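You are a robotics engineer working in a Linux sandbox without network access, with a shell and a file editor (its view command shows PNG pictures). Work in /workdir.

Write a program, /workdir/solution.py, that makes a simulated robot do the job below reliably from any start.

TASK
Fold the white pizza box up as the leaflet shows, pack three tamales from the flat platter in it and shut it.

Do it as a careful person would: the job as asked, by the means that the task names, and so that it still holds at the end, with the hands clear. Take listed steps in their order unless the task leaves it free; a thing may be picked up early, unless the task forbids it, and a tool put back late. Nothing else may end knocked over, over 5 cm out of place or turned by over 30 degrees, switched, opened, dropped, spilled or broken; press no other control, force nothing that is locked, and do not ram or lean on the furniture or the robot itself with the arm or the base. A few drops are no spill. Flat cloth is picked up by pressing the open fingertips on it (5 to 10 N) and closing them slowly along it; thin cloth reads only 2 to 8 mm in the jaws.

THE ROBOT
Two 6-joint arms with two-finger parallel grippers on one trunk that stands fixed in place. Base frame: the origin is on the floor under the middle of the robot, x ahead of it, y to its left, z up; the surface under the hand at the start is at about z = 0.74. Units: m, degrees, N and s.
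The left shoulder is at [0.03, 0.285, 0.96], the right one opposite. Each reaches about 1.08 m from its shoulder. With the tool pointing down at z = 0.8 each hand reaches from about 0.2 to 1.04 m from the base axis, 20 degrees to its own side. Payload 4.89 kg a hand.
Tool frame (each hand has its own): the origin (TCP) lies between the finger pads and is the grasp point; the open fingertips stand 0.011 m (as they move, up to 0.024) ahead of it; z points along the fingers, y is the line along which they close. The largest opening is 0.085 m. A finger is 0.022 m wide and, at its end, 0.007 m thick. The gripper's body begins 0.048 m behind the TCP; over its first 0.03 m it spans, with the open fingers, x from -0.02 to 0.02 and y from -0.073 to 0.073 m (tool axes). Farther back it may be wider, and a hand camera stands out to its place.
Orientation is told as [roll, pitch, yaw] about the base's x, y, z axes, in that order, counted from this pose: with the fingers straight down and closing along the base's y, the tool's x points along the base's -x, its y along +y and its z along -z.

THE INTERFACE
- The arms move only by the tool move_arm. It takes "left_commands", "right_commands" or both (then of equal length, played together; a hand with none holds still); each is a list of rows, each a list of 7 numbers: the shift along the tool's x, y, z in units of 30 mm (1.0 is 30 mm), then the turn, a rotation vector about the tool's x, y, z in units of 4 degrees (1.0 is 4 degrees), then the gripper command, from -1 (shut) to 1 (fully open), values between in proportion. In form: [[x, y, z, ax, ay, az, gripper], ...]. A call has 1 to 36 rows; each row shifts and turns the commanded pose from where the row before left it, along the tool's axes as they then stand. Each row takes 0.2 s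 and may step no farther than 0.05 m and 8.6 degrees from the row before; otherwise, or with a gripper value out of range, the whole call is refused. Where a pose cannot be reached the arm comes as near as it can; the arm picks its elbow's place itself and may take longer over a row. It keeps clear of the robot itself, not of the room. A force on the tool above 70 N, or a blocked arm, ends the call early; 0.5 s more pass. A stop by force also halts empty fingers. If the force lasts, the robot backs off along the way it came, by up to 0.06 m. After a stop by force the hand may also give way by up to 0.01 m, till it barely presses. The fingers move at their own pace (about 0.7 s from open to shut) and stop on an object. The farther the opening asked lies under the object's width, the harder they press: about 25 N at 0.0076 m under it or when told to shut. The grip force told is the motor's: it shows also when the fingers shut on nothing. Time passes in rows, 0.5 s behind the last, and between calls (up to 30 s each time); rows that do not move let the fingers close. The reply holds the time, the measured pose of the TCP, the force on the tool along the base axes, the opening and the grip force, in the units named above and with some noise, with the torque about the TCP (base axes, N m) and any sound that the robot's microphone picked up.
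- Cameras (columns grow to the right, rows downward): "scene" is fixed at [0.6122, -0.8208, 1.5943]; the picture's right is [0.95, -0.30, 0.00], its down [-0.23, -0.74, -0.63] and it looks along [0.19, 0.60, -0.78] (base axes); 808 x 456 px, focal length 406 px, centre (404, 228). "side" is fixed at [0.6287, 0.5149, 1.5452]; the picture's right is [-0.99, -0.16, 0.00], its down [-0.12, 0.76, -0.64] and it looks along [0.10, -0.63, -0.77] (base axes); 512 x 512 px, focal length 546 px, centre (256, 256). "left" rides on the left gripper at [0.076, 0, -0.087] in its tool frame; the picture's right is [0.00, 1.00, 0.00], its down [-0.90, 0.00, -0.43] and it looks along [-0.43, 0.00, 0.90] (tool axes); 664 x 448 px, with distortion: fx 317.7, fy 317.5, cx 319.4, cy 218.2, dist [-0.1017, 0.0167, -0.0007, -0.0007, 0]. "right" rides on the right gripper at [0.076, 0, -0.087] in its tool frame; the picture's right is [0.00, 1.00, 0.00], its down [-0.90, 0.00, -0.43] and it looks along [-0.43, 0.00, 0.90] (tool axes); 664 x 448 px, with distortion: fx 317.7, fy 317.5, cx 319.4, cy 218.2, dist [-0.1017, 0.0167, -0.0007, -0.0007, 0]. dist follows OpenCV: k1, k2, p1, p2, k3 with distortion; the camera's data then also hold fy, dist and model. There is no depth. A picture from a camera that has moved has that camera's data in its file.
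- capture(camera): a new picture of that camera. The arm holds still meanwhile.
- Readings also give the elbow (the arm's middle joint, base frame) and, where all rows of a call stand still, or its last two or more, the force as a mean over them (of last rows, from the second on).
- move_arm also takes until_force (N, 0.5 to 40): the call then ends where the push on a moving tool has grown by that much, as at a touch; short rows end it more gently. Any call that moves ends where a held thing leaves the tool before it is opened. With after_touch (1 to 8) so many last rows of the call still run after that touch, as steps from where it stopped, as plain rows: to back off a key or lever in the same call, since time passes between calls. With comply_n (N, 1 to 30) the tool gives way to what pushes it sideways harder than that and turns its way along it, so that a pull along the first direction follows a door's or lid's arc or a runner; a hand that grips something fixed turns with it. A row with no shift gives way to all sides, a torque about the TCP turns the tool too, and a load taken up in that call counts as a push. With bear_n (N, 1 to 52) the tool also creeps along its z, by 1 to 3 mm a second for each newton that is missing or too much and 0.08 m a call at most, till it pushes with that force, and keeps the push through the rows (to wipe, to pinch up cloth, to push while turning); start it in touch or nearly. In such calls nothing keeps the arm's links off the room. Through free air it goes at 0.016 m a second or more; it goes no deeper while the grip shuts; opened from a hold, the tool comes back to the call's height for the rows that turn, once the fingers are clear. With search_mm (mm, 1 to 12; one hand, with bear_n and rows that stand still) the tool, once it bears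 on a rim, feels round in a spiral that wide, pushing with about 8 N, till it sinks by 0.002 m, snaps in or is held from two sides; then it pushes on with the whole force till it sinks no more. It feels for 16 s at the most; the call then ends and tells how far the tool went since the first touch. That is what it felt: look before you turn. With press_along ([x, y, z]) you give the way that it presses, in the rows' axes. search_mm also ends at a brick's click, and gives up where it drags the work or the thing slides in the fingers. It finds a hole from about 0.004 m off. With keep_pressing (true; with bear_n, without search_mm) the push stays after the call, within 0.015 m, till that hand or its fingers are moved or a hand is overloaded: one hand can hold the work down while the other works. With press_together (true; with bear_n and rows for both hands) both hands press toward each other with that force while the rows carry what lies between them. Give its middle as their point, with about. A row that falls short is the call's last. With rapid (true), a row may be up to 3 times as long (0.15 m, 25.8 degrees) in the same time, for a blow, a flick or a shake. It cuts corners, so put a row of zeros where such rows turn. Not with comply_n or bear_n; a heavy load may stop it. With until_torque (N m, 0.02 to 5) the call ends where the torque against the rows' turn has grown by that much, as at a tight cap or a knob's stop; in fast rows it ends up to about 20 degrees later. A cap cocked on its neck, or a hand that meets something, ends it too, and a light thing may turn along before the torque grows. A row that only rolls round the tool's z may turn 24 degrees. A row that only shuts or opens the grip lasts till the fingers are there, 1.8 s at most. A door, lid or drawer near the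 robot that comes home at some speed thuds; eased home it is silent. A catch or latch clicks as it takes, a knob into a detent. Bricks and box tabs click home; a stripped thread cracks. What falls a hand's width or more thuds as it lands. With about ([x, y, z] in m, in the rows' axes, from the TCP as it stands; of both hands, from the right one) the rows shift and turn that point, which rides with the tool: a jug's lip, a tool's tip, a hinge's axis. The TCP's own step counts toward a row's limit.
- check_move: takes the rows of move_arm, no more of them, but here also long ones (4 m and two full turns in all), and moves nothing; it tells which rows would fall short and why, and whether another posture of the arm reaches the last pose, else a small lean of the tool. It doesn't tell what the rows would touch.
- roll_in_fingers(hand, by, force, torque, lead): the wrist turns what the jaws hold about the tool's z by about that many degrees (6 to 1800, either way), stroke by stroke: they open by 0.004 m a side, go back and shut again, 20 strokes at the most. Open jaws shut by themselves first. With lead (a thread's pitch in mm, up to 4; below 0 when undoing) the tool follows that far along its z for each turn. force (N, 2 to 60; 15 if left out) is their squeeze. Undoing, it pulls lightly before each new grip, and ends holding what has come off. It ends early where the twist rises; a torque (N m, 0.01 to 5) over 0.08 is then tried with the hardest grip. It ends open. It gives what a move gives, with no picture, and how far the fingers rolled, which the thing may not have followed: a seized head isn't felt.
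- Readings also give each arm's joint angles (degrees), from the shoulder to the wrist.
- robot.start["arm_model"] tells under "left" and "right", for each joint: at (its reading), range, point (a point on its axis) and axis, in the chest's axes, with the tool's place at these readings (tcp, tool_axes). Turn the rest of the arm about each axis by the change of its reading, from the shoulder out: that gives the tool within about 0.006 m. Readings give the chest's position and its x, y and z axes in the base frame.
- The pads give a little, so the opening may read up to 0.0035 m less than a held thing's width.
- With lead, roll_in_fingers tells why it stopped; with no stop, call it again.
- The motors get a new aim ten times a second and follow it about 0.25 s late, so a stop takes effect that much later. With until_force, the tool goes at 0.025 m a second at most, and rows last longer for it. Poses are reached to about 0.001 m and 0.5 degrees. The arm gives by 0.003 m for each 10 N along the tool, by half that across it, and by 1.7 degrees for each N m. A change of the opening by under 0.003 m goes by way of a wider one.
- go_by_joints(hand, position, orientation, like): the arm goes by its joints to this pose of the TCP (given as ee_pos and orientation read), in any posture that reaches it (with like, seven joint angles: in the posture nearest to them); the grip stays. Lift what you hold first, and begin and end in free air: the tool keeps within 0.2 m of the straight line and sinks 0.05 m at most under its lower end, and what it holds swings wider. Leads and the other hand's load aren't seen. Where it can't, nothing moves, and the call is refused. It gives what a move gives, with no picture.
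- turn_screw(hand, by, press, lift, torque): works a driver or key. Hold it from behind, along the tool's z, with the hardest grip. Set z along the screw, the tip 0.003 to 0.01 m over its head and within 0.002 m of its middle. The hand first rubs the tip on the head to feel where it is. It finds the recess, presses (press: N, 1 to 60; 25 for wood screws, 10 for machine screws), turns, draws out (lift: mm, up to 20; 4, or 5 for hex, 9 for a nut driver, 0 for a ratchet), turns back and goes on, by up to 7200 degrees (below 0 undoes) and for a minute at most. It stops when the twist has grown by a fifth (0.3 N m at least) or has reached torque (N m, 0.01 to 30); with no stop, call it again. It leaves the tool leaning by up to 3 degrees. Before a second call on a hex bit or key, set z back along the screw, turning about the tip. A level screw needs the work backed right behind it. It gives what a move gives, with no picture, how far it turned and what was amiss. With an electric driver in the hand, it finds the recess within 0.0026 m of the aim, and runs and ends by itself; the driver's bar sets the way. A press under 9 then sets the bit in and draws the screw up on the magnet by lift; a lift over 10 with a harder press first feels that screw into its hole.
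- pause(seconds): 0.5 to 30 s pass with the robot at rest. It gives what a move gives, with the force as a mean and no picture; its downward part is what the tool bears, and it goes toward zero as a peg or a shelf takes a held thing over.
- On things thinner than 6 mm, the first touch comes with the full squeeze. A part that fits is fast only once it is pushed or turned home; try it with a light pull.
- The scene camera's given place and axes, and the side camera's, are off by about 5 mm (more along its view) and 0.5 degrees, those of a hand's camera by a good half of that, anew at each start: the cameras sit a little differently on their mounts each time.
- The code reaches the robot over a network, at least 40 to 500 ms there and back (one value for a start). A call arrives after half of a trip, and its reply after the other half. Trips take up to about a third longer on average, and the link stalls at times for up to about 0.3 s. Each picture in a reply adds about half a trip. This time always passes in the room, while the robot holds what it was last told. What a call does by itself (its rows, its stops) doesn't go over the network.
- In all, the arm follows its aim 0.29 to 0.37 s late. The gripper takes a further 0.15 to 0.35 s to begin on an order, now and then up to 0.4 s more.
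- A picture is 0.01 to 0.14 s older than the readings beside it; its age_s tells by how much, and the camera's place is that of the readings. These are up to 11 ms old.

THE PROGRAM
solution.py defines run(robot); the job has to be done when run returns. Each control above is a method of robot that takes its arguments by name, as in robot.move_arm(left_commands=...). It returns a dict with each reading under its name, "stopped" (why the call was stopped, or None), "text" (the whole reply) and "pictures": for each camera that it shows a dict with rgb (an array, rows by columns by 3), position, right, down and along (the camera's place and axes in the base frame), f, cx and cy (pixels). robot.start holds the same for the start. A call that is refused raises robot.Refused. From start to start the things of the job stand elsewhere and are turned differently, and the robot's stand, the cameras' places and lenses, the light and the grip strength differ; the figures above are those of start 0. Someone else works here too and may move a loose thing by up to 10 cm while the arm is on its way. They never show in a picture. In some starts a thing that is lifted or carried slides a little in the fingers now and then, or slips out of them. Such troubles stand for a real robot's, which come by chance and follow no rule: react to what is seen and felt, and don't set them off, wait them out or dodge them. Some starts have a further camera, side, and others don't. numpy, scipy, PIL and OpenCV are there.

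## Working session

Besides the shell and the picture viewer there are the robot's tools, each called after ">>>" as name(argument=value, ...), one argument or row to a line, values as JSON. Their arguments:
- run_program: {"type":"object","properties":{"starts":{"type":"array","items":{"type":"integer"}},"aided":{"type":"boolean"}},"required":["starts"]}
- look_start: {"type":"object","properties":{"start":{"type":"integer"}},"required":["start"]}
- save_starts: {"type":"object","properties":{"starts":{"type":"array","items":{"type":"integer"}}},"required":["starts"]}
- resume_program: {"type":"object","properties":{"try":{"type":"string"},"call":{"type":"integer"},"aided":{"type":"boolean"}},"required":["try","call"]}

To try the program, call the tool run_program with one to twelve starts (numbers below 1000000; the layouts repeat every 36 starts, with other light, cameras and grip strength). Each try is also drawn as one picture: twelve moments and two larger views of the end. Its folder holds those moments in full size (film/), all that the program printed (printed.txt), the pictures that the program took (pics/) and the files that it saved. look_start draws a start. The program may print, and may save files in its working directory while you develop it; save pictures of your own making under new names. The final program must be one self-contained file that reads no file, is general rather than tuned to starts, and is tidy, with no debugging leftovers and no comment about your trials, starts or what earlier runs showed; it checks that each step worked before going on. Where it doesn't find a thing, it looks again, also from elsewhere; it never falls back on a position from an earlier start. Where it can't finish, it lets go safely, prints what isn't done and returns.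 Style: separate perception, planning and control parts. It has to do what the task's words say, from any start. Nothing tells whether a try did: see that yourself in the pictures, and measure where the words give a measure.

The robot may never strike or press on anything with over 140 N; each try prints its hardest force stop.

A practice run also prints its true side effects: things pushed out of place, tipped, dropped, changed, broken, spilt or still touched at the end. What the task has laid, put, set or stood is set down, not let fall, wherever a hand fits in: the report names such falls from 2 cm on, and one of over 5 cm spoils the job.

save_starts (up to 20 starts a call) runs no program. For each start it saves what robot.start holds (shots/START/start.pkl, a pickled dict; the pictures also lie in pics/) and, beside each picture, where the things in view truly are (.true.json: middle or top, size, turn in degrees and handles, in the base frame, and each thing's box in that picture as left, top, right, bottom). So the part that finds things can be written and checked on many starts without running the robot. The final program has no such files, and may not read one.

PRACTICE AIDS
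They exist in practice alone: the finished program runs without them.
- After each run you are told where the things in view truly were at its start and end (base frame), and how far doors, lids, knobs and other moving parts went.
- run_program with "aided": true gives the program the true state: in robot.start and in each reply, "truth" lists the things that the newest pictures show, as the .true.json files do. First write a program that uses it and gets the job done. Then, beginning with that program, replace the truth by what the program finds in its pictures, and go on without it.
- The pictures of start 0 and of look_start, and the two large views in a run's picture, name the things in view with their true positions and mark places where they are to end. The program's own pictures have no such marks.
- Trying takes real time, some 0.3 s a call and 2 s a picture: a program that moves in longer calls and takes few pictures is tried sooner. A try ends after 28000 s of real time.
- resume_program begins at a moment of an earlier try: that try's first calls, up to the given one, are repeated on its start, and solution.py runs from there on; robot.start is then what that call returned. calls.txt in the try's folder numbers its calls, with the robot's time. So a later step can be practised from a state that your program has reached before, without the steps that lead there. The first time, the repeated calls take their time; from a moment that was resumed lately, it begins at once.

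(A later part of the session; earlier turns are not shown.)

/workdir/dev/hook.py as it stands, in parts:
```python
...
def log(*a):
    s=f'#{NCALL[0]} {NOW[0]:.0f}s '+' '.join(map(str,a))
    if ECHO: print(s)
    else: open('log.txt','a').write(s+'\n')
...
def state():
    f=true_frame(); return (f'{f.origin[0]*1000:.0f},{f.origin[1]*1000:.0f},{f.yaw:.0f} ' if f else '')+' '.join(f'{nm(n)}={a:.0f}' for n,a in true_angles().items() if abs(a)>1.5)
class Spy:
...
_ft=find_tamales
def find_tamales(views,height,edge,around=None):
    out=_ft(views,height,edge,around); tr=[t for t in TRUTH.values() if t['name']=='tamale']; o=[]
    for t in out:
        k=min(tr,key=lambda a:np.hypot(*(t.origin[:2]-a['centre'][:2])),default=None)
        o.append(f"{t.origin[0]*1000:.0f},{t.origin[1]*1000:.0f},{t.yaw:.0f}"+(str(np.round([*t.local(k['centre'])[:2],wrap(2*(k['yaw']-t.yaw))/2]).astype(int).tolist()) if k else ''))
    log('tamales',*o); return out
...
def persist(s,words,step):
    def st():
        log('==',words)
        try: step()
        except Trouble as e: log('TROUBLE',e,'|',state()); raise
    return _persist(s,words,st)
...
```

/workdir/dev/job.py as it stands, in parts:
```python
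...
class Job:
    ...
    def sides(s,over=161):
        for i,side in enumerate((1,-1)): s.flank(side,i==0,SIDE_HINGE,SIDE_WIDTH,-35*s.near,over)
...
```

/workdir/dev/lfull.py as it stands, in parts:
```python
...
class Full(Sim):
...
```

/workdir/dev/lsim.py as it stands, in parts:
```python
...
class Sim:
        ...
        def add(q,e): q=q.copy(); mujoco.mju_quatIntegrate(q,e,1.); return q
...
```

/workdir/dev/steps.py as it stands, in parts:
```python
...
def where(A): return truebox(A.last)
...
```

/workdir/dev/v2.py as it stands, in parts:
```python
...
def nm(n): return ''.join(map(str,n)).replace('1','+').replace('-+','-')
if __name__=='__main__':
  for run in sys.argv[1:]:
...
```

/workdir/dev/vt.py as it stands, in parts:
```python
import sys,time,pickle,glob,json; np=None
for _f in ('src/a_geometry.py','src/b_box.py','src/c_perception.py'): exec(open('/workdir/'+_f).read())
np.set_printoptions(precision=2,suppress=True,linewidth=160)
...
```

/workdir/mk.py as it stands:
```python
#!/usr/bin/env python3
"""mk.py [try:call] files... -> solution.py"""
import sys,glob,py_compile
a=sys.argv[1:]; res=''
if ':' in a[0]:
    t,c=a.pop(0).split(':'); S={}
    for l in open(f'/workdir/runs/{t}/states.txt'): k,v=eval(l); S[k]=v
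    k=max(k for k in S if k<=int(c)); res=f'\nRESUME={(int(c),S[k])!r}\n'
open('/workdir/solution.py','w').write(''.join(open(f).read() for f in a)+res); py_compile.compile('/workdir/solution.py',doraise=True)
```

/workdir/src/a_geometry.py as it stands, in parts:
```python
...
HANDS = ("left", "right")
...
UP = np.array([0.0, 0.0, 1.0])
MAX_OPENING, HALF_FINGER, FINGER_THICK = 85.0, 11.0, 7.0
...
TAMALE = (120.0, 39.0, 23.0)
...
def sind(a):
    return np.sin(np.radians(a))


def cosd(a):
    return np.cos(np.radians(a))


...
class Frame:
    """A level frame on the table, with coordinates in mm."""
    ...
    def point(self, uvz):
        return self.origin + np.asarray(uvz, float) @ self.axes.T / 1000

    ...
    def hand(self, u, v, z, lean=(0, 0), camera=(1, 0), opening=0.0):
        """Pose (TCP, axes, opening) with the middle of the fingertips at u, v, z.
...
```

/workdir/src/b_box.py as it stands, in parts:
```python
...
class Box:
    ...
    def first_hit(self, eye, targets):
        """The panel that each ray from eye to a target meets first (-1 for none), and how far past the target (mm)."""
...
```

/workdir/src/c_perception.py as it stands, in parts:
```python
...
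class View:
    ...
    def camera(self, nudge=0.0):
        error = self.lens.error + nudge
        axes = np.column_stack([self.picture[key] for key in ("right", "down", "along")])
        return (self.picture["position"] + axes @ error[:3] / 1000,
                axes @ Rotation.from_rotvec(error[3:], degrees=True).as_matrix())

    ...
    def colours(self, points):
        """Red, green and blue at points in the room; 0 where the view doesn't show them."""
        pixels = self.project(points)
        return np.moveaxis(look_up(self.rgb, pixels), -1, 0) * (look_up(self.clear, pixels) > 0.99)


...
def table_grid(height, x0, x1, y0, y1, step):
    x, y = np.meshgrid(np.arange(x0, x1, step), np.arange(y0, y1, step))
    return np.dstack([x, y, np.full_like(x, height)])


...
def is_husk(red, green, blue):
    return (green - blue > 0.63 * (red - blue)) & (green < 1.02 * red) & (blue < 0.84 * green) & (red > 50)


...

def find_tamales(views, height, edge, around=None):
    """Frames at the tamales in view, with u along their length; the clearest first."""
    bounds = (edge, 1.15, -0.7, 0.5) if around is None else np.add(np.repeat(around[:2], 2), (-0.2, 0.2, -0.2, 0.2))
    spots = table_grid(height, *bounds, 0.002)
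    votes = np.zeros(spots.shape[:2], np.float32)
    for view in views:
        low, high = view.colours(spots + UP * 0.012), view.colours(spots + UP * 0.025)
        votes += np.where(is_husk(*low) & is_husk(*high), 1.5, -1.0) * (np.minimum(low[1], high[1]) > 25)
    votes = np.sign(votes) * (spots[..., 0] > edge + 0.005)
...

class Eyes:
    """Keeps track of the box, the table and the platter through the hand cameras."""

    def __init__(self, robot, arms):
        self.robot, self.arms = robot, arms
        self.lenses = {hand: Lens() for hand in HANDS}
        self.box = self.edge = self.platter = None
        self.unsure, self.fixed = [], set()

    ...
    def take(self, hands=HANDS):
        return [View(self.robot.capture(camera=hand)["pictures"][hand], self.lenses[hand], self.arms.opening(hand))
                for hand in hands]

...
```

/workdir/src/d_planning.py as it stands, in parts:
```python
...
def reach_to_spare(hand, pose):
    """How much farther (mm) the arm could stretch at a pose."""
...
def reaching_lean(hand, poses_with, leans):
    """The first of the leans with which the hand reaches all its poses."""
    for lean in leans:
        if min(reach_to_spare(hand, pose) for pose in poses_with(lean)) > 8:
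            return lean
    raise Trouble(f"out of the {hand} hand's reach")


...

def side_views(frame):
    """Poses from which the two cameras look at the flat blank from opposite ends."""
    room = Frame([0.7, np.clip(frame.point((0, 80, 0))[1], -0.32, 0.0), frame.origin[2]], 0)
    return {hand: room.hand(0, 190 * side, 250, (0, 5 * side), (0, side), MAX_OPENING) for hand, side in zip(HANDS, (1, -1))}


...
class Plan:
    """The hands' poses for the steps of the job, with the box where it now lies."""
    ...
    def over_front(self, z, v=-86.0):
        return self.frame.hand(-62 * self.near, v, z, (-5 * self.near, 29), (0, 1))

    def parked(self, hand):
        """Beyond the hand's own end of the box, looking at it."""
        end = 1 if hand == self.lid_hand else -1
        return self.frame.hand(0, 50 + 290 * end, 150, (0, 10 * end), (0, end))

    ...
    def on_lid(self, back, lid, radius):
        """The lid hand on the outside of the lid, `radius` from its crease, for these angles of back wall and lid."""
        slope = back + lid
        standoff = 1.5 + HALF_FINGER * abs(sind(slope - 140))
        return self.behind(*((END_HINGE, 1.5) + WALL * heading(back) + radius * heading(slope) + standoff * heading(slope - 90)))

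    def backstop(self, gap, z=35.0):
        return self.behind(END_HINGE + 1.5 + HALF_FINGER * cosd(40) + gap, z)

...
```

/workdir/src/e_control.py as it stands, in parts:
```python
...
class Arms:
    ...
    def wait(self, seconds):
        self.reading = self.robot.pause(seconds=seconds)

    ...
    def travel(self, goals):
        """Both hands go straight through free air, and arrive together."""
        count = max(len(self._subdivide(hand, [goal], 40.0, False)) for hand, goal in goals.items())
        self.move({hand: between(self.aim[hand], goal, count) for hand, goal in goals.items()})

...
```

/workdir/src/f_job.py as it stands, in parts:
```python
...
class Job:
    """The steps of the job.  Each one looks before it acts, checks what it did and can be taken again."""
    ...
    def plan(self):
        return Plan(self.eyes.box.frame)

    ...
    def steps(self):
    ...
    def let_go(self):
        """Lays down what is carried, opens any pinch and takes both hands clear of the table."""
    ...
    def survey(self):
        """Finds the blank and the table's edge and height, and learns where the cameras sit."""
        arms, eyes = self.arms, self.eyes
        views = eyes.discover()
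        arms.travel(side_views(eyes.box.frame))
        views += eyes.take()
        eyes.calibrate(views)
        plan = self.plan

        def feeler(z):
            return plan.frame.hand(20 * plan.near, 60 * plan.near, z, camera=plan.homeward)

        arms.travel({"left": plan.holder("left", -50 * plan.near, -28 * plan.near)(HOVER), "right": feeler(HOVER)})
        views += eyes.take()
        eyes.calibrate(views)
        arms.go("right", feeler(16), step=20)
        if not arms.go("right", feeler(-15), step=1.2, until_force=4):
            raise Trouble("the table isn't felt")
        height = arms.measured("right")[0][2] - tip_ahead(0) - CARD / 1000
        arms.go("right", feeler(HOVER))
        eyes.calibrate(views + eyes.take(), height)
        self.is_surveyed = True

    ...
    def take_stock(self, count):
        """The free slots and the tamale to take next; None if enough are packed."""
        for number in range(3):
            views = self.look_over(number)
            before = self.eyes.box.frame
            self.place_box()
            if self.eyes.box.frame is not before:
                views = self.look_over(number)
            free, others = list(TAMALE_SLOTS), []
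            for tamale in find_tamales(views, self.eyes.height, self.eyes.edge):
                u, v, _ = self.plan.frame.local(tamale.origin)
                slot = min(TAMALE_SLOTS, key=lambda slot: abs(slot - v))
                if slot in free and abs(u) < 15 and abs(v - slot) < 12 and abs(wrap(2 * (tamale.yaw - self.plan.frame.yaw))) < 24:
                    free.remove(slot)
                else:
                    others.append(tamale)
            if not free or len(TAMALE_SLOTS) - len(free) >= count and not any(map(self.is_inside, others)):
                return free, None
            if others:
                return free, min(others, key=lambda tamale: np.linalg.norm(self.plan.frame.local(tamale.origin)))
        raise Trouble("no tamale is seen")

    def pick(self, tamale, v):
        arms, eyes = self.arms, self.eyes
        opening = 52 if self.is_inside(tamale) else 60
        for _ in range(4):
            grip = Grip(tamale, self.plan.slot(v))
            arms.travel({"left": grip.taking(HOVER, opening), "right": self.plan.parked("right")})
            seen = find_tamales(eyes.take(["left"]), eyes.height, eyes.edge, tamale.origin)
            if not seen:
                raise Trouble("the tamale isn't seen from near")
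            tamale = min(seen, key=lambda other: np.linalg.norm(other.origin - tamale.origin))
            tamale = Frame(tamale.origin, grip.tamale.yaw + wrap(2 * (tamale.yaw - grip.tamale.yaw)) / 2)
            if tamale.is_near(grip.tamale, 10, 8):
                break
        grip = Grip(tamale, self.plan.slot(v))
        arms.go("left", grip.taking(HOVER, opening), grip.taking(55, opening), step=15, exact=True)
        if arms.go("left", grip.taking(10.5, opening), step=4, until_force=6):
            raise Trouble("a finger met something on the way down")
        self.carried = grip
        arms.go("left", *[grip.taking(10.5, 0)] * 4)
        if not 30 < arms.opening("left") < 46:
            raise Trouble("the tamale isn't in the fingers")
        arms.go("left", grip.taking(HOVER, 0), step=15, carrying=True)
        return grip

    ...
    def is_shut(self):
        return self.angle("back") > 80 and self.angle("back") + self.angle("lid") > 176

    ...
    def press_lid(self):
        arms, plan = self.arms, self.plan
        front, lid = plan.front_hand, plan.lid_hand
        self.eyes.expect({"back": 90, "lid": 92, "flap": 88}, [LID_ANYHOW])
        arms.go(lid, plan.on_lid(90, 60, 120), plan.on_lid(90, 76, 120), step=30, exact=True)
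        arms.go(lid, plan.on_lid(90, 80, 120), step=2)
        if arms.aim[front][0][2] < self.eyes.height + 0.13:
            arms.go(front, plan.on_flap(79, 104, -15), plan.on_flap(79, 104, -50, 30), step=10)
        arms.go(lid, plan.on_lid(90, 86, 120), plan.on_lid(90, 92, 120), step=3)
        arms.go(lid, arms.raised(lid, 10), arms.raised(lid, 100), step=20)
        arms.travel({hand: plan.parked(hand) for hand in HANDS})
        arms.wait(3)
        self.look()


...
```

```bash
cd /workdir; python3 - <<'E'
import re
p='src/c_perception.py'; s=open(p).read()
a=s.index('def find_tamales'); b=s.index('class Eyes')
new='''def husk_map(views, box, spots):
    """For each spot of the table: 1 if husk lies over it, -1 if none does, 0 if it is hidden."""
    by_box = np.all(np.abs(box.frame.local(spots)[..., :2]) < 200, axis=-1)
    votes = np.zeros(spots.shape[:2], np.float32)
    for view in views:
        low, high = view.colours(spots + UP * 0.012), view.colours(spots + UP * 0.025)
        shown = np.minimum(low[1], high[1]) > 25
        if by_box.any():
            shown[by_box] &= box.first_hit(view.camera()[0], spots[by_box] + UP * 0.012)[1] > 0
        votes += np.where(is_husk(*low) & is_husk(*high), 1.5, -1.0) * shown
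    return np.sign(votes)


def tamale_stencil(yaw):
    """Matches a tamale in a husk map of 2 mm cells: husk within its outline and none around it."""
    dy, dx = (np.indices((77, 77)) - 38) * 2.0
    along, across = np.abs(dx * cosd(yaw) + dy * sind(yaw)), np.abs(dy * cosd(yaw) - dx * sind(yaw))
    outside = np.maximum(along - TAMALE[0] / 2, across - TAMALE[1] / 2)
    core, halo = outside < -3, (outside > 3) & (outside < 9)
    return np.float32(core / core.sum() - halo / halo.sum()) / 2


def find_tamales(views, box, edge, around=None):
    """Frames at the tamales in view, with u along their length; the clearest first."""
    bounds = (edge, 1.15, -0.7, 0.5) if around is None else np.add(np.repeat(around[:2], 2), (-0.2, 0.2, -0.2, 0.2))
    spots = table_grid(box.frame.origin[2], *bounds, 0.002)
    votes = husk_map(views, box, spots) * (spots[..., 0] > edge + 0.005)
    found, yaws = [], np.arange(0, 180, 7.5)
    while len(found) < 8:
        scores = np.array([cv2.filter2D(votes, -1, tamale_stencil(yaw), borderType=cv2.BORDER_CONSTANT) for yaw in yaws])
        if scores.max() < 0.55:
            break
        best, *peak = np.unravel_index(scores.argmax(), scores.shape)
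        frame = Frame(spots[tuple(peak)], yaws[best])
        for _ in range(2):
            local = frame.local(spots)[..., :2]
            outside = np.max(np.abs(local) - np.array(TAMALE[:2]) / 2, axis=-1)
            husk = local[((votes > 0) & (outside < 4)) | ((votes == 0) & (outside < 0))]
            (uu, uv), (_, vv) = np.cov(husk.T)
            frame = Frame(frame.point((*husk.mean(axis=0), 0)), frame.yaw + np.degrees(np.arctan2(2 * uv, uu - vv)) / 2)
        found.append(frame)
        votes[outside < 7] = -1
    return found


'''
open(p,'w').write(s[:a]+new+s[b:])
p='src/f_job.py'; s=open(p).read()
s=s.replace('find_tamales(views, self.eyes.height, self.eyes.edge)','find_tamales(views, self.eyes.box, self.eyes.edge)').replace('eyes.take(["left"]), eyes.height, eyes.edge','eyes.take(["left"]), eyes.box, eyes.edge').replace('opening = 52 if','opening = 47 if')
open(p,'w').write(s)
p='dev/hook.py'; s=open(p).read()
s=s.replace('def find_tamales(views,height,edge,around=None):\n    out=_ft(views,height,edge,around)','def find_tamales(views,box,edge,around=None):\n    out=_ft(views,box,edge,around)')
open(p,'w').write(s)
E
cat > dev/lr.py <<'E'
"""lr.py N[:k[:k_end]] ... : whole program on own model; states saved before each step"""
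import glob,sys,os
exec(open('/workdir/dev/lfull.py').read())
for _f in sorted(glob.glob('/workdir/src/*.py'))+['/workdir/dev/hook.py']: exec(compile(open(_f).read(),_f,'exec'))
ECHO=True; SAVE=False; Full.spare=staticmethod(reach_to_spare)
os.makedirs('/tmp/st',exist_ok=True)
def save(j,r,path):
    pickle.dump((r,{k:v for k,v in j.__dict__.items() if k not in('robot','arms','eyes')},{k:v for k,v in j.arms.__dict__.items() if k!='robot'},{k:v for k,v in j.eyes.__dict__.items() if k not in('robot','arms')}),open(path,'wb'))
def load(n,k):
    r,a,b,c=pickle.load(open(f'/tmp/st/{n}_{k}.pkl','rb')); j=Job(Spy(r)); j.__dict__.update(a); j.arms.__dict__.update(b); j.eyes.__dict__.update(c); r.hits={}; return r,j
def play(r,j,k0=0,k1=99,n=None):
    for k,(w,st) in enumerate(j.steps()):
        if k<k0 or k>k1: continue
        if n is not None: save(j,r,f'/tmp/st/{n}_{k}.pkl')
        if not j.persist(w,st): print('FAILED',w); return False
    return True
def report(r): log('END',state()); print({k:float(v) for k,v in r.hits.items() if v>4},{k:round(float(v)) for k,v in r.minspare.items()})
if __name__=='__main__' and len(sys.argv)>1 and sys.argv[0].endswith('lr.py'):
    for a in sys.argv[1:]:
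        n,*k=map(int,a.split(':')); t0=time.time(); NCALL[0]=0
        if k: r,j=load(n,k[0])
        else: r=Full(n,n); j=Job(Spy(r))
        play(r,j,*(k+[0,99][len(k):]),n=n)
        if len(k)<2: j.let_go()
        report(r); print(time.time()-t0)
E
export OMP_NUM_THREADS=1 OPENBLAS_NUM_THREADS=1
(python3 dev/lr.py 0 > /tmp/l0.txt 2>&1 &); python3 dev/lr.py 29 > /tmp/l29.txt 2>&1; sleep 5; cat /tmp/l0.txt | cut -c1-200; cat dev/v5.py
```

```text
exec(open('/workdir/dev/v2.py').read().split("if __name__")[0])
for run in ('028_start0','028_start36','028_start72','028_start108'):
    L=looks(run); M={h:Lens() for h in HANDS}; mk=lambda l:[View(p,M[c],w) for (c,p,r),w in zip(l[1],l[3])]
    for v in mk(L[1]): learn_tint(v,L[1][2])
    g=Fit(mk(L[0])+mk(L[1]),L[0][2],lenses=M.values(),reaches=(8,5,3,2,1,1))
    for l in L:
        if l[0][3:] not in('pick','placed'): continue
        V=mk(l)[:1]; tr=[t for t in l[1][0][2]['truth'] if t['name']=='tamale']; o=[]
        for t in find_tamales(V,0.74,0.574):
            k=min(tr,key=lambda a:np.hypot(*(t.origin[:2]-a['centre'][:2]))); o.append(np.round([*t.local(k['centre'])[:2],wrap(2*(k['yaw']-t.yaw))/2,t.yaw]).astype(int).tolist())
        print(run,l[0],o)
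```

```bash
cd /workdir; sleep 20; cat /tmp/l0.txt | cut -c1-220; echo; cut -c1-220 /tmp/l29.txt
```

```text
#1 2s == finding the box
#3 2s look 752,-198,-0 err[-0.7, 0.7, -0.1] n541 s0.95 d0.2 
#3 2s cal [-2.  -0.   0.  -0.1] None [[-0.3, -0.0, -0.3, 0.1, -0.1, 0.0], [0.3, -0.3, 1.2, 0.1, -0.1, -0.1]]
#6 5s cal [ 0.1  0.   0.  -0. ] 0.6140000000000002 [[-0.7, 0.5, -1.1, -0.0, 0.0, 0.0], [0.6, 0.6, 0.9, -0.0, -0.1, -0.2]]
#9 8s cal [0.1 0.1 0.  0. ] 0.6140000000000002 [[-0.7, 0.1, -0.5, -0.1, 0.0, -0.0], [0.5, 0.2, 1.0, -0.1, -0.1, -0.2]]
#11 13s {'stopped': 'force changed as was asked'}
#14 14s cal [0.1 0.  0.3 0. ] 0.6140000000000002 [[-0.7, 0.4, -0.5, -0.0, 0.0, -0.0], [0.5, 0.3, 0.8, -0.1, -0.1, -0.2]]
#14 14s == folding up the near side
#17 17s look 753,-199,0 err[0.0, 0.0, -0.0] n435 s0.96 d0.2 
#23 24s look 713,-237,-0 err[-0.1, -0.1, -0.0] n441 s0.97 d0.2 
#26 28s look 713,-237,-0 err[-0.1, -0.1, -0.0] n396 s0.98 d0.2 
#35 43s look 717,-238,1 err[0.1, 0.2, -0.1] n157 s0.96 d0.5 S-=22(22)
#41 55s look 721,-237,2 err[-0.1, 0.1, -0.0] n315 s0.96 d0.3 S-=83(83)
#41 55s == folding up the far side
#44 57s look 721,-237,2 err[-0.1, 0.0, 0.0] n322 s0.98 d0.2 
#53 72s look 716,-237,1 err[0.1, -0.1, 0.1] n143 s0.96 d0.4 S+=20(20)
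#59 84s look 713,-237,0 err[0.0, 0.0, 0.1] n237 s0.94 d0.4 S+=83(83)
#59 84s == folding in the back ears
#62 87s look 713,-237,0 err[0.2, 0.0, 0.1] n224 s0.97 d0.5 
#72 107s look 712,-237,1 err[0.2, 0.1, -0.0] n299 s0.89 d0.4 E++=106(95) E-+=91(91)
#72 107s == folding in the front ears
#75 110s look 712,-237,1 err[0.1, 0.1, -0.1] n257 s0.95 d0.3 
#85 129s look 712,-237,1 err[0.0, -0.1, -0.1] n265 s0.85 d0.3 E+-=110(93) E--=95(95)
#85 129s == locking the front wall
#88 132s look 712,-237,1 err[-0.1, 0.2, -0.1] n224 s0.96 d0.3 E+-=109(93)
#98 150s look 712,-234,1 err[-0.1, 0.4, 0.2] n88 s0.95 d1.1 front=14(14) E+-=109(91)
#104 166s look 712,-230,0 err[0.3, 0.3, 0.2] n129 s0.87 d1.0 top=90(95) inner=37(54)
#105 171s {'heard': 'click, click'}
#108 176s {'reach': 'left short by -30.7'}
#108 176s TROUBLE reach: left short by -30.7 | 713,-229,0 S+=90 S-=90 E++=90 E+-=90 E-+=90 E--=90 front=90 top=90 inner=90
Trouble in locking the front wall: reach: left short by -30.7
#110 178s {'reach': 'left short by -30.7'}
Trouble in locking the front wall: reach: left short by -30.7
#111 180s {'reach': 'left short by -30.7'}
Trouble in locking the front wall: reach: left short by -30.7
#112 182s {'reach': 'left short by -30.7'}
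Trouble in locking the front wall: reach: left short by -30.7
#113 182s {'reach': 'left short by -30.7'}
Trouble in locking the front wall: reach: left short by -30.7
FAILED locking the front wall
#114 183s {'reach': 'left short by -30.7'}
Traceback (most recent call last):
  File "/workdir/dev/lr.py", line 24, in <module>
    if len(k)<2: j.let_go()
                 ~~~~~~~~^^
  File "/workdir/src/f_job.py", line 87, in let_go
    arms.move({hand: way[:1] for hand, way in ways.items()}, step=15)
    ~~~~~~~~~^^^^^^^^^^^^^^^^^^^^^^^^^^^^^^^^^^^^^^^^^^^^^^^^^^^^^^^^
  File "/workdir/src/e_control.py", line 69, in move
    if self._play(paths, carrying, options):
       ~~~~~~~~~~^^^^^^^^^^^^^^^^^^^^^^^^^^
  File "/workdir/src/e_control.py", line 96, in _play
    raise Trouble(stopped)
Trouble: reach: left short by -30.7
```

```bash
cd /workdir; tail -n 45 /tmp/l0.txt | cut -c1-220; python3 - <<'E'
import pickle,numpy as np
L=pickle.load(open('dev/layouts.pkl','rb'))
for n in range(36):
    l=L[n]; print(n,np.round(l['box'],2),l['edge'],len(l['tam']),np.round(np.mean(l['tam'],0),2), [k for k in l if k not in('box','edge','tam')])
E
```

```text
0 [   0.75   -0.26 -171.  ] 0.5740000000000001 3 [  0.78   0.16 134.67] ['platter']
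1 [ 7.6e-01 -8.0e-02  1.6e+02] 0.6160000000000001 3 [  0.82   0.31 -52.33] ['platter']
2 [ 8.40e-01 -1.20e-01  1.46e+02] 0.6620000000000001 3 [  0.87   0.2  139.67] ['platter']
3 [ 7.80e-01 -1.00e-01  1.46e+02] 0.6120000000000001 3 [  0.85   0.2  112.67] ['platter']
4 [ 8.20e-01 -1.70e-01  1.78e+02] 0.6640000000000001 3 [ 0.86  0.22 38.67] ['platter']
5 [7.80e-01 5.00e-02 1.75e+02] 0.6640000000000001 3 [   0.96    0.32 -164.33] ['platter']
6 [ 7.40e-01 -1.00e-01  1.65e+02] 0.6120000000000001 3 [  0.87   0.24 138.67] ['platter']
7 [ 7.6e-01 -6.0e-02 -1.6e+02] 0.6160000000000001 3 [   0.84    0.3  -112.33] ['platter']
8 [  0.81  -0.19 144.  ] 0.562 3 [   0.73    0.22 -146.33] ['platter']
9 [  0.84  -0.18 158.  ] 0.6680000000000001 3 [   0.85    0.24 -127.33] ['platter']
10 [  0.71  -0.22 173.  ] 0.56 3 [ 0.84  0.14 21.67] ['platter']
11 [  0.8   -0.22 174.  ] 0.5640000000000001 3 [  0.88   0.18 -19.33] ['platter']
12 [   0.77   -0.18 -151.  ] 0.6160000000000001 3 [ 0.82  0.18 41.67] ['platter']
13 [ 7.40e-01 -1.00e-01 -1.71e+02] 0.6140000000000001 3 [  0.86   0.25 -19.33] ['platter']
14 [  0.7   -0.22 163.  ] 0.5660000000000001 3 [   0.86    0.14 -115.33] ['platter']
15 [ 7.80e-01 -1.00e-01 -1.58e+02] 0.6040000000000001 3 [  0.96   0.18 -30.33] ['platter']
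16 [  0.86  -0.25 180.  ] 0.5640000000000001 3 [   0.75    0.19 -168.33] ['platter']
17 [  0.82  -0.18 165.  ] 0.6140000000000001 3 [  0.88   0.23 155.67] ['platter']
18 [   0.74   -0.19 -164.  ] 0.6080000000000001 3 [ 0.81  0.19 58.67] ['platter']
19 [ 8.20e-01 -1.00e-01 -1.75e+02] 0.6060000000000001 3 [   0.82    0.26 -130.33] ['platter']
20 [   0.79   -0.19 -154.  ] 0.6080000000000001 3 [   0.81    0.19 -116.33] ['platter']
21 [  0.75  -0.22 165.  ] 0.5640000000000001 3 [  0.78   0.17 -20.33] ['platter']
22 [  0.79  -0.22 177.  ] 0.5660000000000001 3 [  0.83   0.17 -45.33] ['platter']
23 [  0.77  -0.22 137.  ] 0.56 3 [  0.84   0.15 -97.33] ['platter']
24 [  0.72  -0.24 168.  ] 0.5760000000000001 3 [  0.89   0.16 126.67] ['platter']
25 [  0.71  -0.23 147.  ] 0.5660000000000001 3 [  0.76   0.2  116.67] ['platter']
26 [ 7.90e-01 -1.00e-01 -1.74e+02] 0.6540000000000001 3 [  0.95   0.26 122.67] ['platter']
27 [ 7.7e-01 -1.4e-01 -1.8e+02] 0.6020000000000001 3 [ 0.81  0.21 35.67] ['platter']
28 [  0.78  -0.2  172.  ] 0.562 3 [  0.73   0.18 -19.33] ['platter']
29 [ 0.75 -0.2   0.  ] 0.6160000000000001 3 [ 0.88  0.25 86.67] ['platter']
30 [  0.84  -0.24 176.  ] 0.562 3 [  0.85   0.15 -38.33] ['platter']
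31 [   0.74   -0.18 -170.  ] 0.5640000000000001 3 [   0.85    0.2  -160.33] ['platter']
32 [ 7.80e-01 -4.00e-02 -1.48e+02] 0.6060000000000001 3 [   0.92    0.23 -171.33] ['platter']
33 [ 7.40e-01 -1.60e-01 -1.78e+02] 0.562 3 [   0.84    0.22 -126.33] ['platter']
34 [  0.79  -0.22 166.  ] 0.556 3 [ 0.76  0.15 83.67] ['platter']
35 [ 7.90e-01 -1.00e-01  1.43e+02] 0.6100000000000001 3 [  0.76   0.23 -31.33] ['platter']
```

```bash
cd /workdir; ps aux | grep lr.py | head; ls -la /tmp/st /tmp/l0.txt; tail -n 45 /tmp/l0.txt | cut -c1-220; python3 -c "
import pickle
L=pickle.load(open('dev/layouts.pkl','rb')); print(L[29]['tam'], type(L[29]['platter']), getattr(L[29]['platter'],'shape',L[29]['platter']))"
```

```text
agent     2566  0.0  0.0   4320  2652 ?        S    23:50   0:00 grep lr.py
-rw-r--r-- 1 agent agent    0 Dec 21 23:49 /tmp/l0.txt

/tmp/st:
total 12944
drwxr-xr-x  2 agent agent   4096 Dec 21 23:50 .
drwxrwxrwt 13 root  root    4096 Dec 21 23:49 ..
-rw-r--r--  1 agent agent 532682 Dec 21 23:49 0_0.pkl
-rw-r--r--  1 agent agent 633179 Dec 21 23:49 0_1.pkl
-rw-r--r--  1 agent agent 811573 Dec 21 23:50 0_10.pkl
-rw-r--r--  1 agent agent 841747 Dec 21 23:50 0_11.pkl
-rw-r--r--  1 agent agent 875020 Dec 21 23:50 0_12.pkl
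-rw-r--r--  1 agent agent 649686 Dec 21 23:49 0_2.pkl
-rw-r--r--  1 agent agent 656471 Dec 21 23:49 0_3.pkl
-rw-r--r--  1 agent agent 681341 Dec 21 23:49 0_4.pkl
-rw-r--r--  1 agent agent 698091 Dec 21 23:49 0_5.pkl
-rw-r--r--  1 agent agent 740912 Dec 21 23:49 0_6.pkl
-rw-r--r--  1 agent agent 731928 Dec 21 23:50 0_7.pkl
-rw-r--r--  1 agent agent 768503 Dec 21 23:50 0_8.pkl
-rw-r--r--  1 agent agent 780497 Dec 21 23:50 0_9.pkl
-rw-r--r--  1 agent agent 534108 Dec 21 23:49 29_0.pkl
-rw-r--r--  1 agent agent 636981 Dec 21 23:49 29_1.pkl
-rw-r--r--  1 agent agent 648439 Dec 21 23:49 29_2.pkl
-rw-r--r--  1 agent agent 644125 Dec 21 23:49 29_3.pkl
-rw-r--r--  1 agent agent 661987 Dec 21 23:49 29_4.pkl
-rw-r--r--  1 agent agent 678441 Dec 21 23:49 29_5.pkl
[(0.956, 0.241, 88.0), (0.881, 0.248, 83.0), (0.806, 0.256, 89.0)] <class 'numpy.ndarray'> (4, 2)
```

```bash
cd /workdir; ls shots/29/pics/
```

```text
000_left.json
000_left.png
000_left.true.json
000_right.json
000_right.png
000_right.true.json
000_scene.json
000_scene.png
000_scene.true.json
000_side.json
000_side.png
000_side.true.json
```

```bash
cd /workdir; cat > /tmp/a.py <<'E'
exec(open('/workdir/dev/lr.py').read())
for x,y,yaw in((0.716,-0.23,0),(0.716,-0.2,0),(0.76,-0.165,180),(0.76,-0.23,180)):
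  P=Plan(Frame([x,y,0.74],yaw)); h=P.lid_hand
  for u in (62,50):
    print(x,y,yaw,u,[(l,round(reach_to_spare(h,P.frame.hand(-u*P.near,-86,80,(l[0]*P.near,l[1]),(0,1))))) for l in((-5,29),(0,29),(0,35),(0,40),(5,35),(10,35))])
  print('  stop',reach_to_spare(h,P.backstop(0)),reach_to_spare(h,P.on_lid(90,92,120)),reach_to_spare(h,P.on_lid(90,60,130)))
E
python3 /tmp/a.py; tail -n 42 /tmp/l0.txt | cut -c1-220
```

```text
0.716 -0.23 0 62 [((-5, 29), -35), ((0, 29), -20), ((0, 35), -6), ((0, 40), 5), ((5, 35), 7), ((10, 35), 18)]
0.716 -0.23 0 50 [((-5, 29), -26), ((0, 29), -11), ((0, 35), 4), ((0, 40), 14), ((5, 35), 16), ((10, 35), 27)]
  stop 167.93381491034575 90.9240088403942 93.60280391675546
0.716 -0.2 0 62 [((-5, 29), -16), ((0, 29), -1), ((0, 35), 13), ((0, 40), 24), ((5, 35), 26), ((10, 35), 38)]
0.716 -0.2 0 50 [((-5, 29), -7), ((0, 29), 8), ((0, 35), 23), ((0, 40), 33), ((5, 35), 36), ((10, 35), 47)]
  stop 183.45031939870793 109.93073726257275 112.12011269571943
0.76 -0.165 180 62 [((-5, 29), 111), ((0, 29), 132), ((0, 35), 139), ((0, 40), 145), ((5, 35), 158), ((10, 35), 176)]
0.76 -0.165 180 50 [((-5, 29), 122), ((0, 29), 143), ((0, 35), 151), ((0, 40), 157), ((5, 35), 170), ((10, 35), 187)]
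  stop 226.79906207750955 218.7705514822198 211.8957446773946
0.76 -0.23 180 62 [((-5, 29), 125), ((0, 29), 146), ((0, 35), 152), ((0, 40), 156), ((5, 35), 171), ((10, 35), 190)]
0.76 -0.23 180 50 [((-5, 29), 136), ((0, 29), 158), ((0, 35), 164), ((0, 40), 168), ((5, 35), 183), ((10, 35), 202)]
  stop 220.17111571137127 225.15209225760935 216.42376424453158
```

```bash
cd /workdir; python3 - <<'E'
p='src/d_planning.py'; s=open(p).read()
s=s.replace('''        return self.frame.hand(-62 * self.near, v, z, (-5 * self.near, 29), (0, 1))
''','''        """The lid hand on the far half of the front wall's top, nearer to the middle where reach demands."""
        def pose(lean, z=z, v=v):
            return self.frame.hand((1.5 * lean[1] - 105) * self.near, v, z, (lean[0] * self.near, lean[1]), (0, 1))

        return pose(reaching_lean(self.lid_hand, lambda lean: [pose(lean, 85, -86)], [(-5, 29), (0, 33), (0, 37), (3, 39)]))
''')
open(p,'w').write(s)
E
sleep 15; tail -n 42 /tmp/l0.txt | cut -c1-220; export OMP_NUM_THREADS=1 OPENBLAS_NUM_THREADS=1; python3 dev/lr.py 29:5 | cut -c1-220
```

```text
#159 256s look 670,-113,-179 err[0.2, 1.1, 0.1] n130 s0.96 d0.8 W+=21(21)
#165 268s look 669,-113,-178 err[0.2, 0.6, -0.1] n254 s0.93 d0.4 W+=97(97)
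#165 268s == folding up the far wing
#168 270s look 669,-113,-178 err[0.2, 0.5, -0.1] n246 s0.96 d0.4 
#177 285s look 667,-113,-179 err[0.7, 0.5, 0.1] n118 s0.92 d0.7 W-=20(20)
#183 297s look 668,-113,-179 err[0.2, 0.4, -0.0] n197 s0.94 d0.4 W-=99(99)
#183 297s == folding up the flap
#186 300s look 668,-112,-179 err[0.1, 0.0, -0.1] n191 s0.93 d0.5 
#195 315s look 668,-111,-179 err[0.3, 0.9, -0.0] n77 s0.93 d1.1 flap=22(22)
#201 322s look 669,-111,-179 err[0.3, 0.3, 0.0] n179 s0.93 d0.6 flap=47(47)
#201 322s == packing the first tamale
#204 326s look 669,-111,-179 err[0.3, 0.2, -0.0] n393 s0.90 d0.4 E++=96(90) E-+=95(90)
#204 326s tamales 725,112,137[-1, 1, 0] 835,215,136[0, 1, 0] 781,163,131[0, 1, 0]
#206 329s tamales 727,109,137[2, 0, 0] 838,214,136[3, 2, 0] 779,166,133[-4, 2, -2]
#213 339s look 669,-111,-179 err[-0.2, 0.3, 0.0] n174 s0.90 d0.7 
#216 346s {'stopped': 'force changed as was asked'}
#222 352s look 669,-111,-179 err[0.2, 0.3, -0.0] n391 s0.90 d0.4 E++=97(90) E-+=96(90)
#222 352s tamales 666,-68,1[1, 1, 0] 780,163,130[-1, 1, 1] 835,215,135[0, 1, 1]
#222 352s == packing the second tamale
#225 353s look 669,-111,-179 err[0.3, 0.3, 0.0] n391 s0.90 d0.4 E++=99(90) E-+=100(90)
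#225 353s tamales 667,-68,1[0, 1, 0] 780,163,131[-1, 1, 0] 836,215,136[0, 1, 0]
#227 356s tamales 781,160,131[2, 0, 0] 835,216,138[-1, 2, -2]
#234 368s look 669,-111,-179 err[-0.5, 0.4, -0.1] n198 s0.88 d0.6 
#237 375s {'stopped': 'force changed as was asked'}
#243 381s look 669,-111,-179 err[0.1, 0.3, 0.0] n395 s0.90 d0.4 E++=95(90)
#243 381s tamales 835,215,136[0, 1, 0] 667,-116,0[0, -3, 1] 667,-67,0[0, 3, 1]
#243 381s == packing the third tamale
#246 382s look 669,-111,-179 err[0.1, 0.3, 0.0] n394 s0.89 d0.4 E++=96(90) E-+=95(90)
#246 382s tamales 835,215,136[0, 1, 0] 667,-116,0[0, -3, 1] 667,-67,0[0, 3, 1]
#248 385s tamales 836,213,136[2, 0, 0]
#255 397s look 669,-111,-179 err[-0.2, 0.5, -0.1] n189 s0.82 d0.7 E-+=95(90)
#258 405s {'stopped': 'force changed as was asked'}
#264 411s look 669,-111,-179 err[0.1, 0.5, -0.1] n395 s0.91 d0.4 E-+=101(90)
#264 411s tamales 667,-67,0[0, 3, 1] 667,-114,0[0, -1, 1] 668,-164,-1[-1, -6, 2]
#264 411s == shutting the box
#267 415s look 669,-111,-179 err[-0.2, 0.4, -0.2] n173 s0.79 d0.6 
#274 428s look 668,-111,-179 err[0.7, -0.3, 0.5] n192 s0.90 d0.6 back=19(21)
#282 444s look 668,-111,-179 err[0.2, 0.4, -0.2] n132 s0.95 d0.8 flap=52(46)
#296 474s look 669,-117,-179 err[-0.2, 0.5, 0.3] n35 s0.85 d1.9 back=90(88) lid=92(94)
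#298 477s END 668,-116,-180 S+=90 S-=90 E++=89 E+-=90 E-+=89 E--=90 front=90 top=90 inner=90 back=88 lid=94 W+=93 W-=94 flap=84
{('left_backb', 'inner wall1'): 6.7, ('left_backb', 'inner wall0'): 14.1} {'left': 12, 'right': 62}
114.54904866218567
#0 0s == locking the front wall
#3 132s look 712,-237,1 err[-0.1, 0.2, -0.1] n224 s0.96 d0.3 E+-=109(93)
#13 150s look 712,-234,1 err[-0.1, 0.4, 0.2] n88 s0.95 d1.1 front=14(14) E+-=109(91)
#19 166s look 712,-230,0 err[0.3, 0.3, 0.2] n129 s0.87 d1.0 top=90(95) inner=37(54)
#20 171s {'heard': 'click, click'}
#47 218s look 713,-234,-0 err[-0.1, 0.4, -0.1] n313 s0.97 d0.4 front=90(90) top=78(90) inner=78(90)
#47 218s == folding up the near wing
#50 220s look 713,-234,-0 err[0.0, 0.2, -0.0] n272 s0.98 d0.4 
#59 236s look 721,-236,1 err[0.1, 0.0, -0.0] n181 s0.97 d0.5 W-=21(22)
#65 248s look 722,-236,1 err[-0.0, 0.1, 0.0] n263 s0.96 d0.4 W-=97(97)
#65 248s == folding up the far wing
#68 250s look 722,-236,1 err[-0.0, 0.2, -0.0] n222 s0.97 d0.4 
#77 265s look 715,-237,0 err[-0.1, 0.1, 0.0] n158 s0.95 d0.5 W+=20(21)
#83 277s look 713,-237,-0 err[0.0, 0.3, -0.0] n199 s0.96 d0.4 W+=98(98)
#83 277s == folding up the flap
#86 280s look 713,-237,0 err[-0.0, 0.3, 0.0] n191 s0.95 d0.5 
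#95 294s look 713,-239,0 err[0.1, 0.5, 0.0] n69 s0.91 d1.2 flap=23(22)
#101 302s look 713,-239,0 err[0.1, -0.0, 0.0] n175 s0.92 d0.6 flap=48(48)
#101 302s == packing the first tamale
#104 305s look 713,-239,-0 err[-0.4, 0.1, -0.2] n416 s0.86 d0.4 
#104 305s tamales 807,255,88[1, 1, 1] 957,242,89[-1, 1, -1] 882,250,83[-2, 1, 0]
#106 308s tamales 806,253,89[3, 0, 0] 957,237,90[4, 1, -2] 883,251,83[-3, 1, 0]
#113 322s look 713,-239,0 err[0.1, 0.1, 0.0] n159 s0.88 d0.5 
#116 328s {'stopped': 'force changed as was asked'}
#122 335s look 712,-240,-0 err[-0.6, 0.1, -0.2] n434 s0.89 d0.4 
#122 335s tamales 882,249,83[-1, 1, 0] 709,-280,-0[0, -3, 0] 957,241,88[0, 1, 0]
#122 335s == packing the second tamale
#125 336s look 713,-240,0 err[0.0, -0.1, -0.0] n421 s0.86 d0.4 
#125 336s tamales 709,-278,0[0, -5, 0] 882,248,83[0, 1, 0] 957,241,87[0, 1, 1]
#127 339s tamales 881,245,83[3, 0, 0] 958,244,90[-3, 2, -2]
#134 352s look 713,-240,0 err[0.3, 0.2, 0.1] n135 s0.69 d0.5 
#137 359s {'stopped': 'force changed as was asked'}
#143 366s look 713,-240,-0 err[0.1, 0.0, -0.0] n408 s0.84 d0.4 
#143 366s tamales 956,242,87[-1, 0, 1] 709,-284,1[0, -2, -1] 711,-236,0[0, 4, 0]
#143 366s == packing the third tamale
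#146 367s look 712,-240,-0 err[-0.9, 0.1, -0.3] n435 s0.90 d0.4 
#146 367s tamales 956,242,87[-1, 0, 1] 709,-284,0[0, -2, 0] 711,-236,1[0, 4, -1]
#148 371s tamales 956,239,88[2, 0, 0]
#155 383s look 713,-239,0 err[-0.0, 0.3, 0.0] n124 s0.79 d0.5 flap=51(46)
#158 389s {'stopped': 'force changed as was asked'}
#164 396s look 713,-240,0 err[0.5, -0.1, 0.0] n409 s0.84 d0.5 
#164 396s tamales 709,-282,-1[0, -4, 1] 711,-234,0[0, 2, 0] 710,-184,0[0, 3, 0]
#164 396s == shutting the box
#167 399s look 713,-239,0 err[0.1, 0.3, 0.1] n187 s0.84 d0.5 
#174 412s look 712,-240,-1 err[-0.9, -0.4, -0.7] n185 s0.86 d0.6 back=18(20)
#182 428s look 712,-240,0 err[-0.0, 0.2, 0.1] n132 s0.94 d0.9 flap=53(46)
#196 458s look 711,-234,1 err[-0.6, -0.1, 0.5] n34 s0.85 d1.9 back=90(88) lid=92(94)
#198 462s END 712,-234,0 S+=90 S-=90 E++=89 E+-=90 E-+=89 E--=90 front=90 top=90 inner=90 back=88 lid=94 W+=94 W-=92 flap=84
{('right_backa', 'inner wall2'): 5.3, ('right_backa', 'inner wall0'): 15.6, ('left_folb', 'wall top0'): 4.1} {'left': 9, 'right': 9}
79.23618602752686
```

```bash
cd /workdir; python3 - <<'E'
p='src/d_planning.py'; s=open(p).read()
s=s.replace('''def side_views(frame):
    """Poses from which the two cameras look at the flat blank from opposite ends."""
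    room = Frame([0.7, np.clip(frame.point((0, 80, 0))[1], -0.32, 0.0), frame.origin[2]], 0)
    return {hand: room.hand(0, 190 * side, 250, (0, 5 * side), (0, side), MAX_OPENING) for hand, side in zip(HANDS, (1, -1))}
''','''def side_views(middle, apart):
    """Poses, so many mm apart, from which the two cameras look at a point of the table from opposite sides."""
    room = Frame([0.7, np.clip(middle[1], -0.32, 0.0), middle[2]], 0)
    return {hand: room.hand(0, apart / 2 * side, 250, (0, 5 * side), (0, side), MAX_OPENING)
            for hand, side in zip(HANDS, (1, -1))}
''')
open(p,'w').write(s)
p='src/f_job.py'; s=open(p).read()
s=s.replace('side_views(eyes.box.frame))','side_views(eyes.box.frame.point((0, 80, 0)), 380))')
s=s.replace('''        arms.travel({hand: plan.parked(hand) for hand in HANDS})
        arms.wait(3)
''','''        arms.travel(side_views(plan.frame.origin, 240))
        arms.wait(3)
''')
open(p,'w').write(s)
E
export OMP_NUM_THREADS=1 OPENBLAS_NUM_THREADS=1
python3 dev/lr.py 0:12 29:12 | cut -c1-200; for n in 5 26; do python3 dev/lr.py $n > /tmp/l$n.txt 2>&1 & done; wait; grep -hE "TROUBLE|FAILED|END|Error|^\{" /tmp/l5.txt /tmp/l26.txt; for n in 14 2; do python3 dev/lr.py $n > /tmp/l$n.txt 2>&1 & done; wait; grep -hE "TROUBLE|FAILED|END|Error|^\{" /tmp/l14.txt /tmp/l2.txt
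```

```text
#0 0s == shutting the box
#3 415s look 669,-111,-179 err[-0.2, 0.4, -0.2] n173 s0.79 d0.6 
#10 428s look 668,-111,-179 err[0.7, -0.3, 0.5] n192 s0.90 d0.6 back=19(21)
#18 444s look 668,-111,-179 err[0.2, 0.4, -0.2] n132 s0.95 d0.8 flap=52(46)
#32 473s look 668,-117,-180 err[-0.0, 0.5, 0.0] n299 s0.91 d0.5 back=88(88) lid=88(94)
#34 475s END 668,-116,-180 S+=90 S-=90 E++=89 E+-=90 E-+=89 E--=90 front=90 top=90 inner=90 back=88 lid=94 W+=93 W-=94 flap=84
{} {'left': 12, 'right': 62}
14.86468505859375
#0 475s == shutting the box
#3 399s look 713,-239,0 err[0.1, 0.3, 0.1] n187 s0.84 d0.5 
#10 412s look 712,-240,-1 err[-0.9, -0.4, -0.7] n185 s0.86 d0.6 back=18(20)
#18 428s look 712,-240,0 err[-0.0, 0.2, 0.1] n132 s0.94 d0.9 flap=53(46)
#32 458s look 712,-234,0 err[-0.2, 0.0, 0.0] n305 s0.90 d0.5 back=88(88) lid=88(94)
#34 461s END 712,-234,0 S+=90 S-=90 E++=89 E+-=90 E-+=89 E--=90 front=90 top=90 inner=90 back=88 lid=94 W+=94 W-=92 flap=84
{} {'left': 9, 'right': 9}
14.058444738388062
#304 491s END 765,-84,-179 S+=90 S-=90 E++=89 E+-=90 E-+=89 E--=90 front=90 top=90 inner=90 back=88 lid=94 W+=94 W-=92 flap=84
{('right_backa', 'right back ear0'): 6.3, ('left_folb', 'right front ear0'): 4.9, ('left_backb', 'inner wall1'): 6.1, ('left_backb', 'inner wall0'): 16.0} {'left': 8, 'right': 10}
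#289 466s END 749,-87,179 S+=90 S-=90 E++=89 E+-=90 E-+=89 E--=90 front=90 top=90 inner=90 back=88 lid=94 W+=94 W-=94 flap=84
{('left_backb', 'inner wall0'): 5.0, ('left_linkb', 'right back ear0'): 4.7} {'left': 9, 'right': 25}
#293 465s END 663,-83,-180 S+=90 S-=90 E++=89 E+-=90 E-+=89 E--=90 front=90 top=90 inner=90 back=88 lid=94 W+=94 W-=94 flap=84
{('left_folb', 'right front ear0'): 5.2, ('left_linkb', 'left front ear0'): 4.1, ('left_folb', 'left front ear0'): 4.2, ('left_backb', 'inner wall1'): 12.2, ('left_backb', 'inner wall0'): 26.4} {'left': 19, 'right': 52}
#325 506s END 760,-83,-180 S+=90 S-=90 E++=89 E+-=90 E-+=89 E--=90 front=90 top=90 inner=90 back=88 lid=94 W+=93 W-=93 flap=85
{('right_fola', 'left back ear0'): 6.1, ('left_backb', 'inner wall1'): 12.6, ('left_backb', 'inner wall0'): 30.5} {'left': 9, 'right': 24}
```

```bash
cd /workdir; sed -i 's/self.angle("back") + self.angle("lid") > 176/self.angle("back") + self.angle("lid") > 174/' src/f_job.py; ./mk.py src/*.py dev/hook.py
```

```text
(no output)
```

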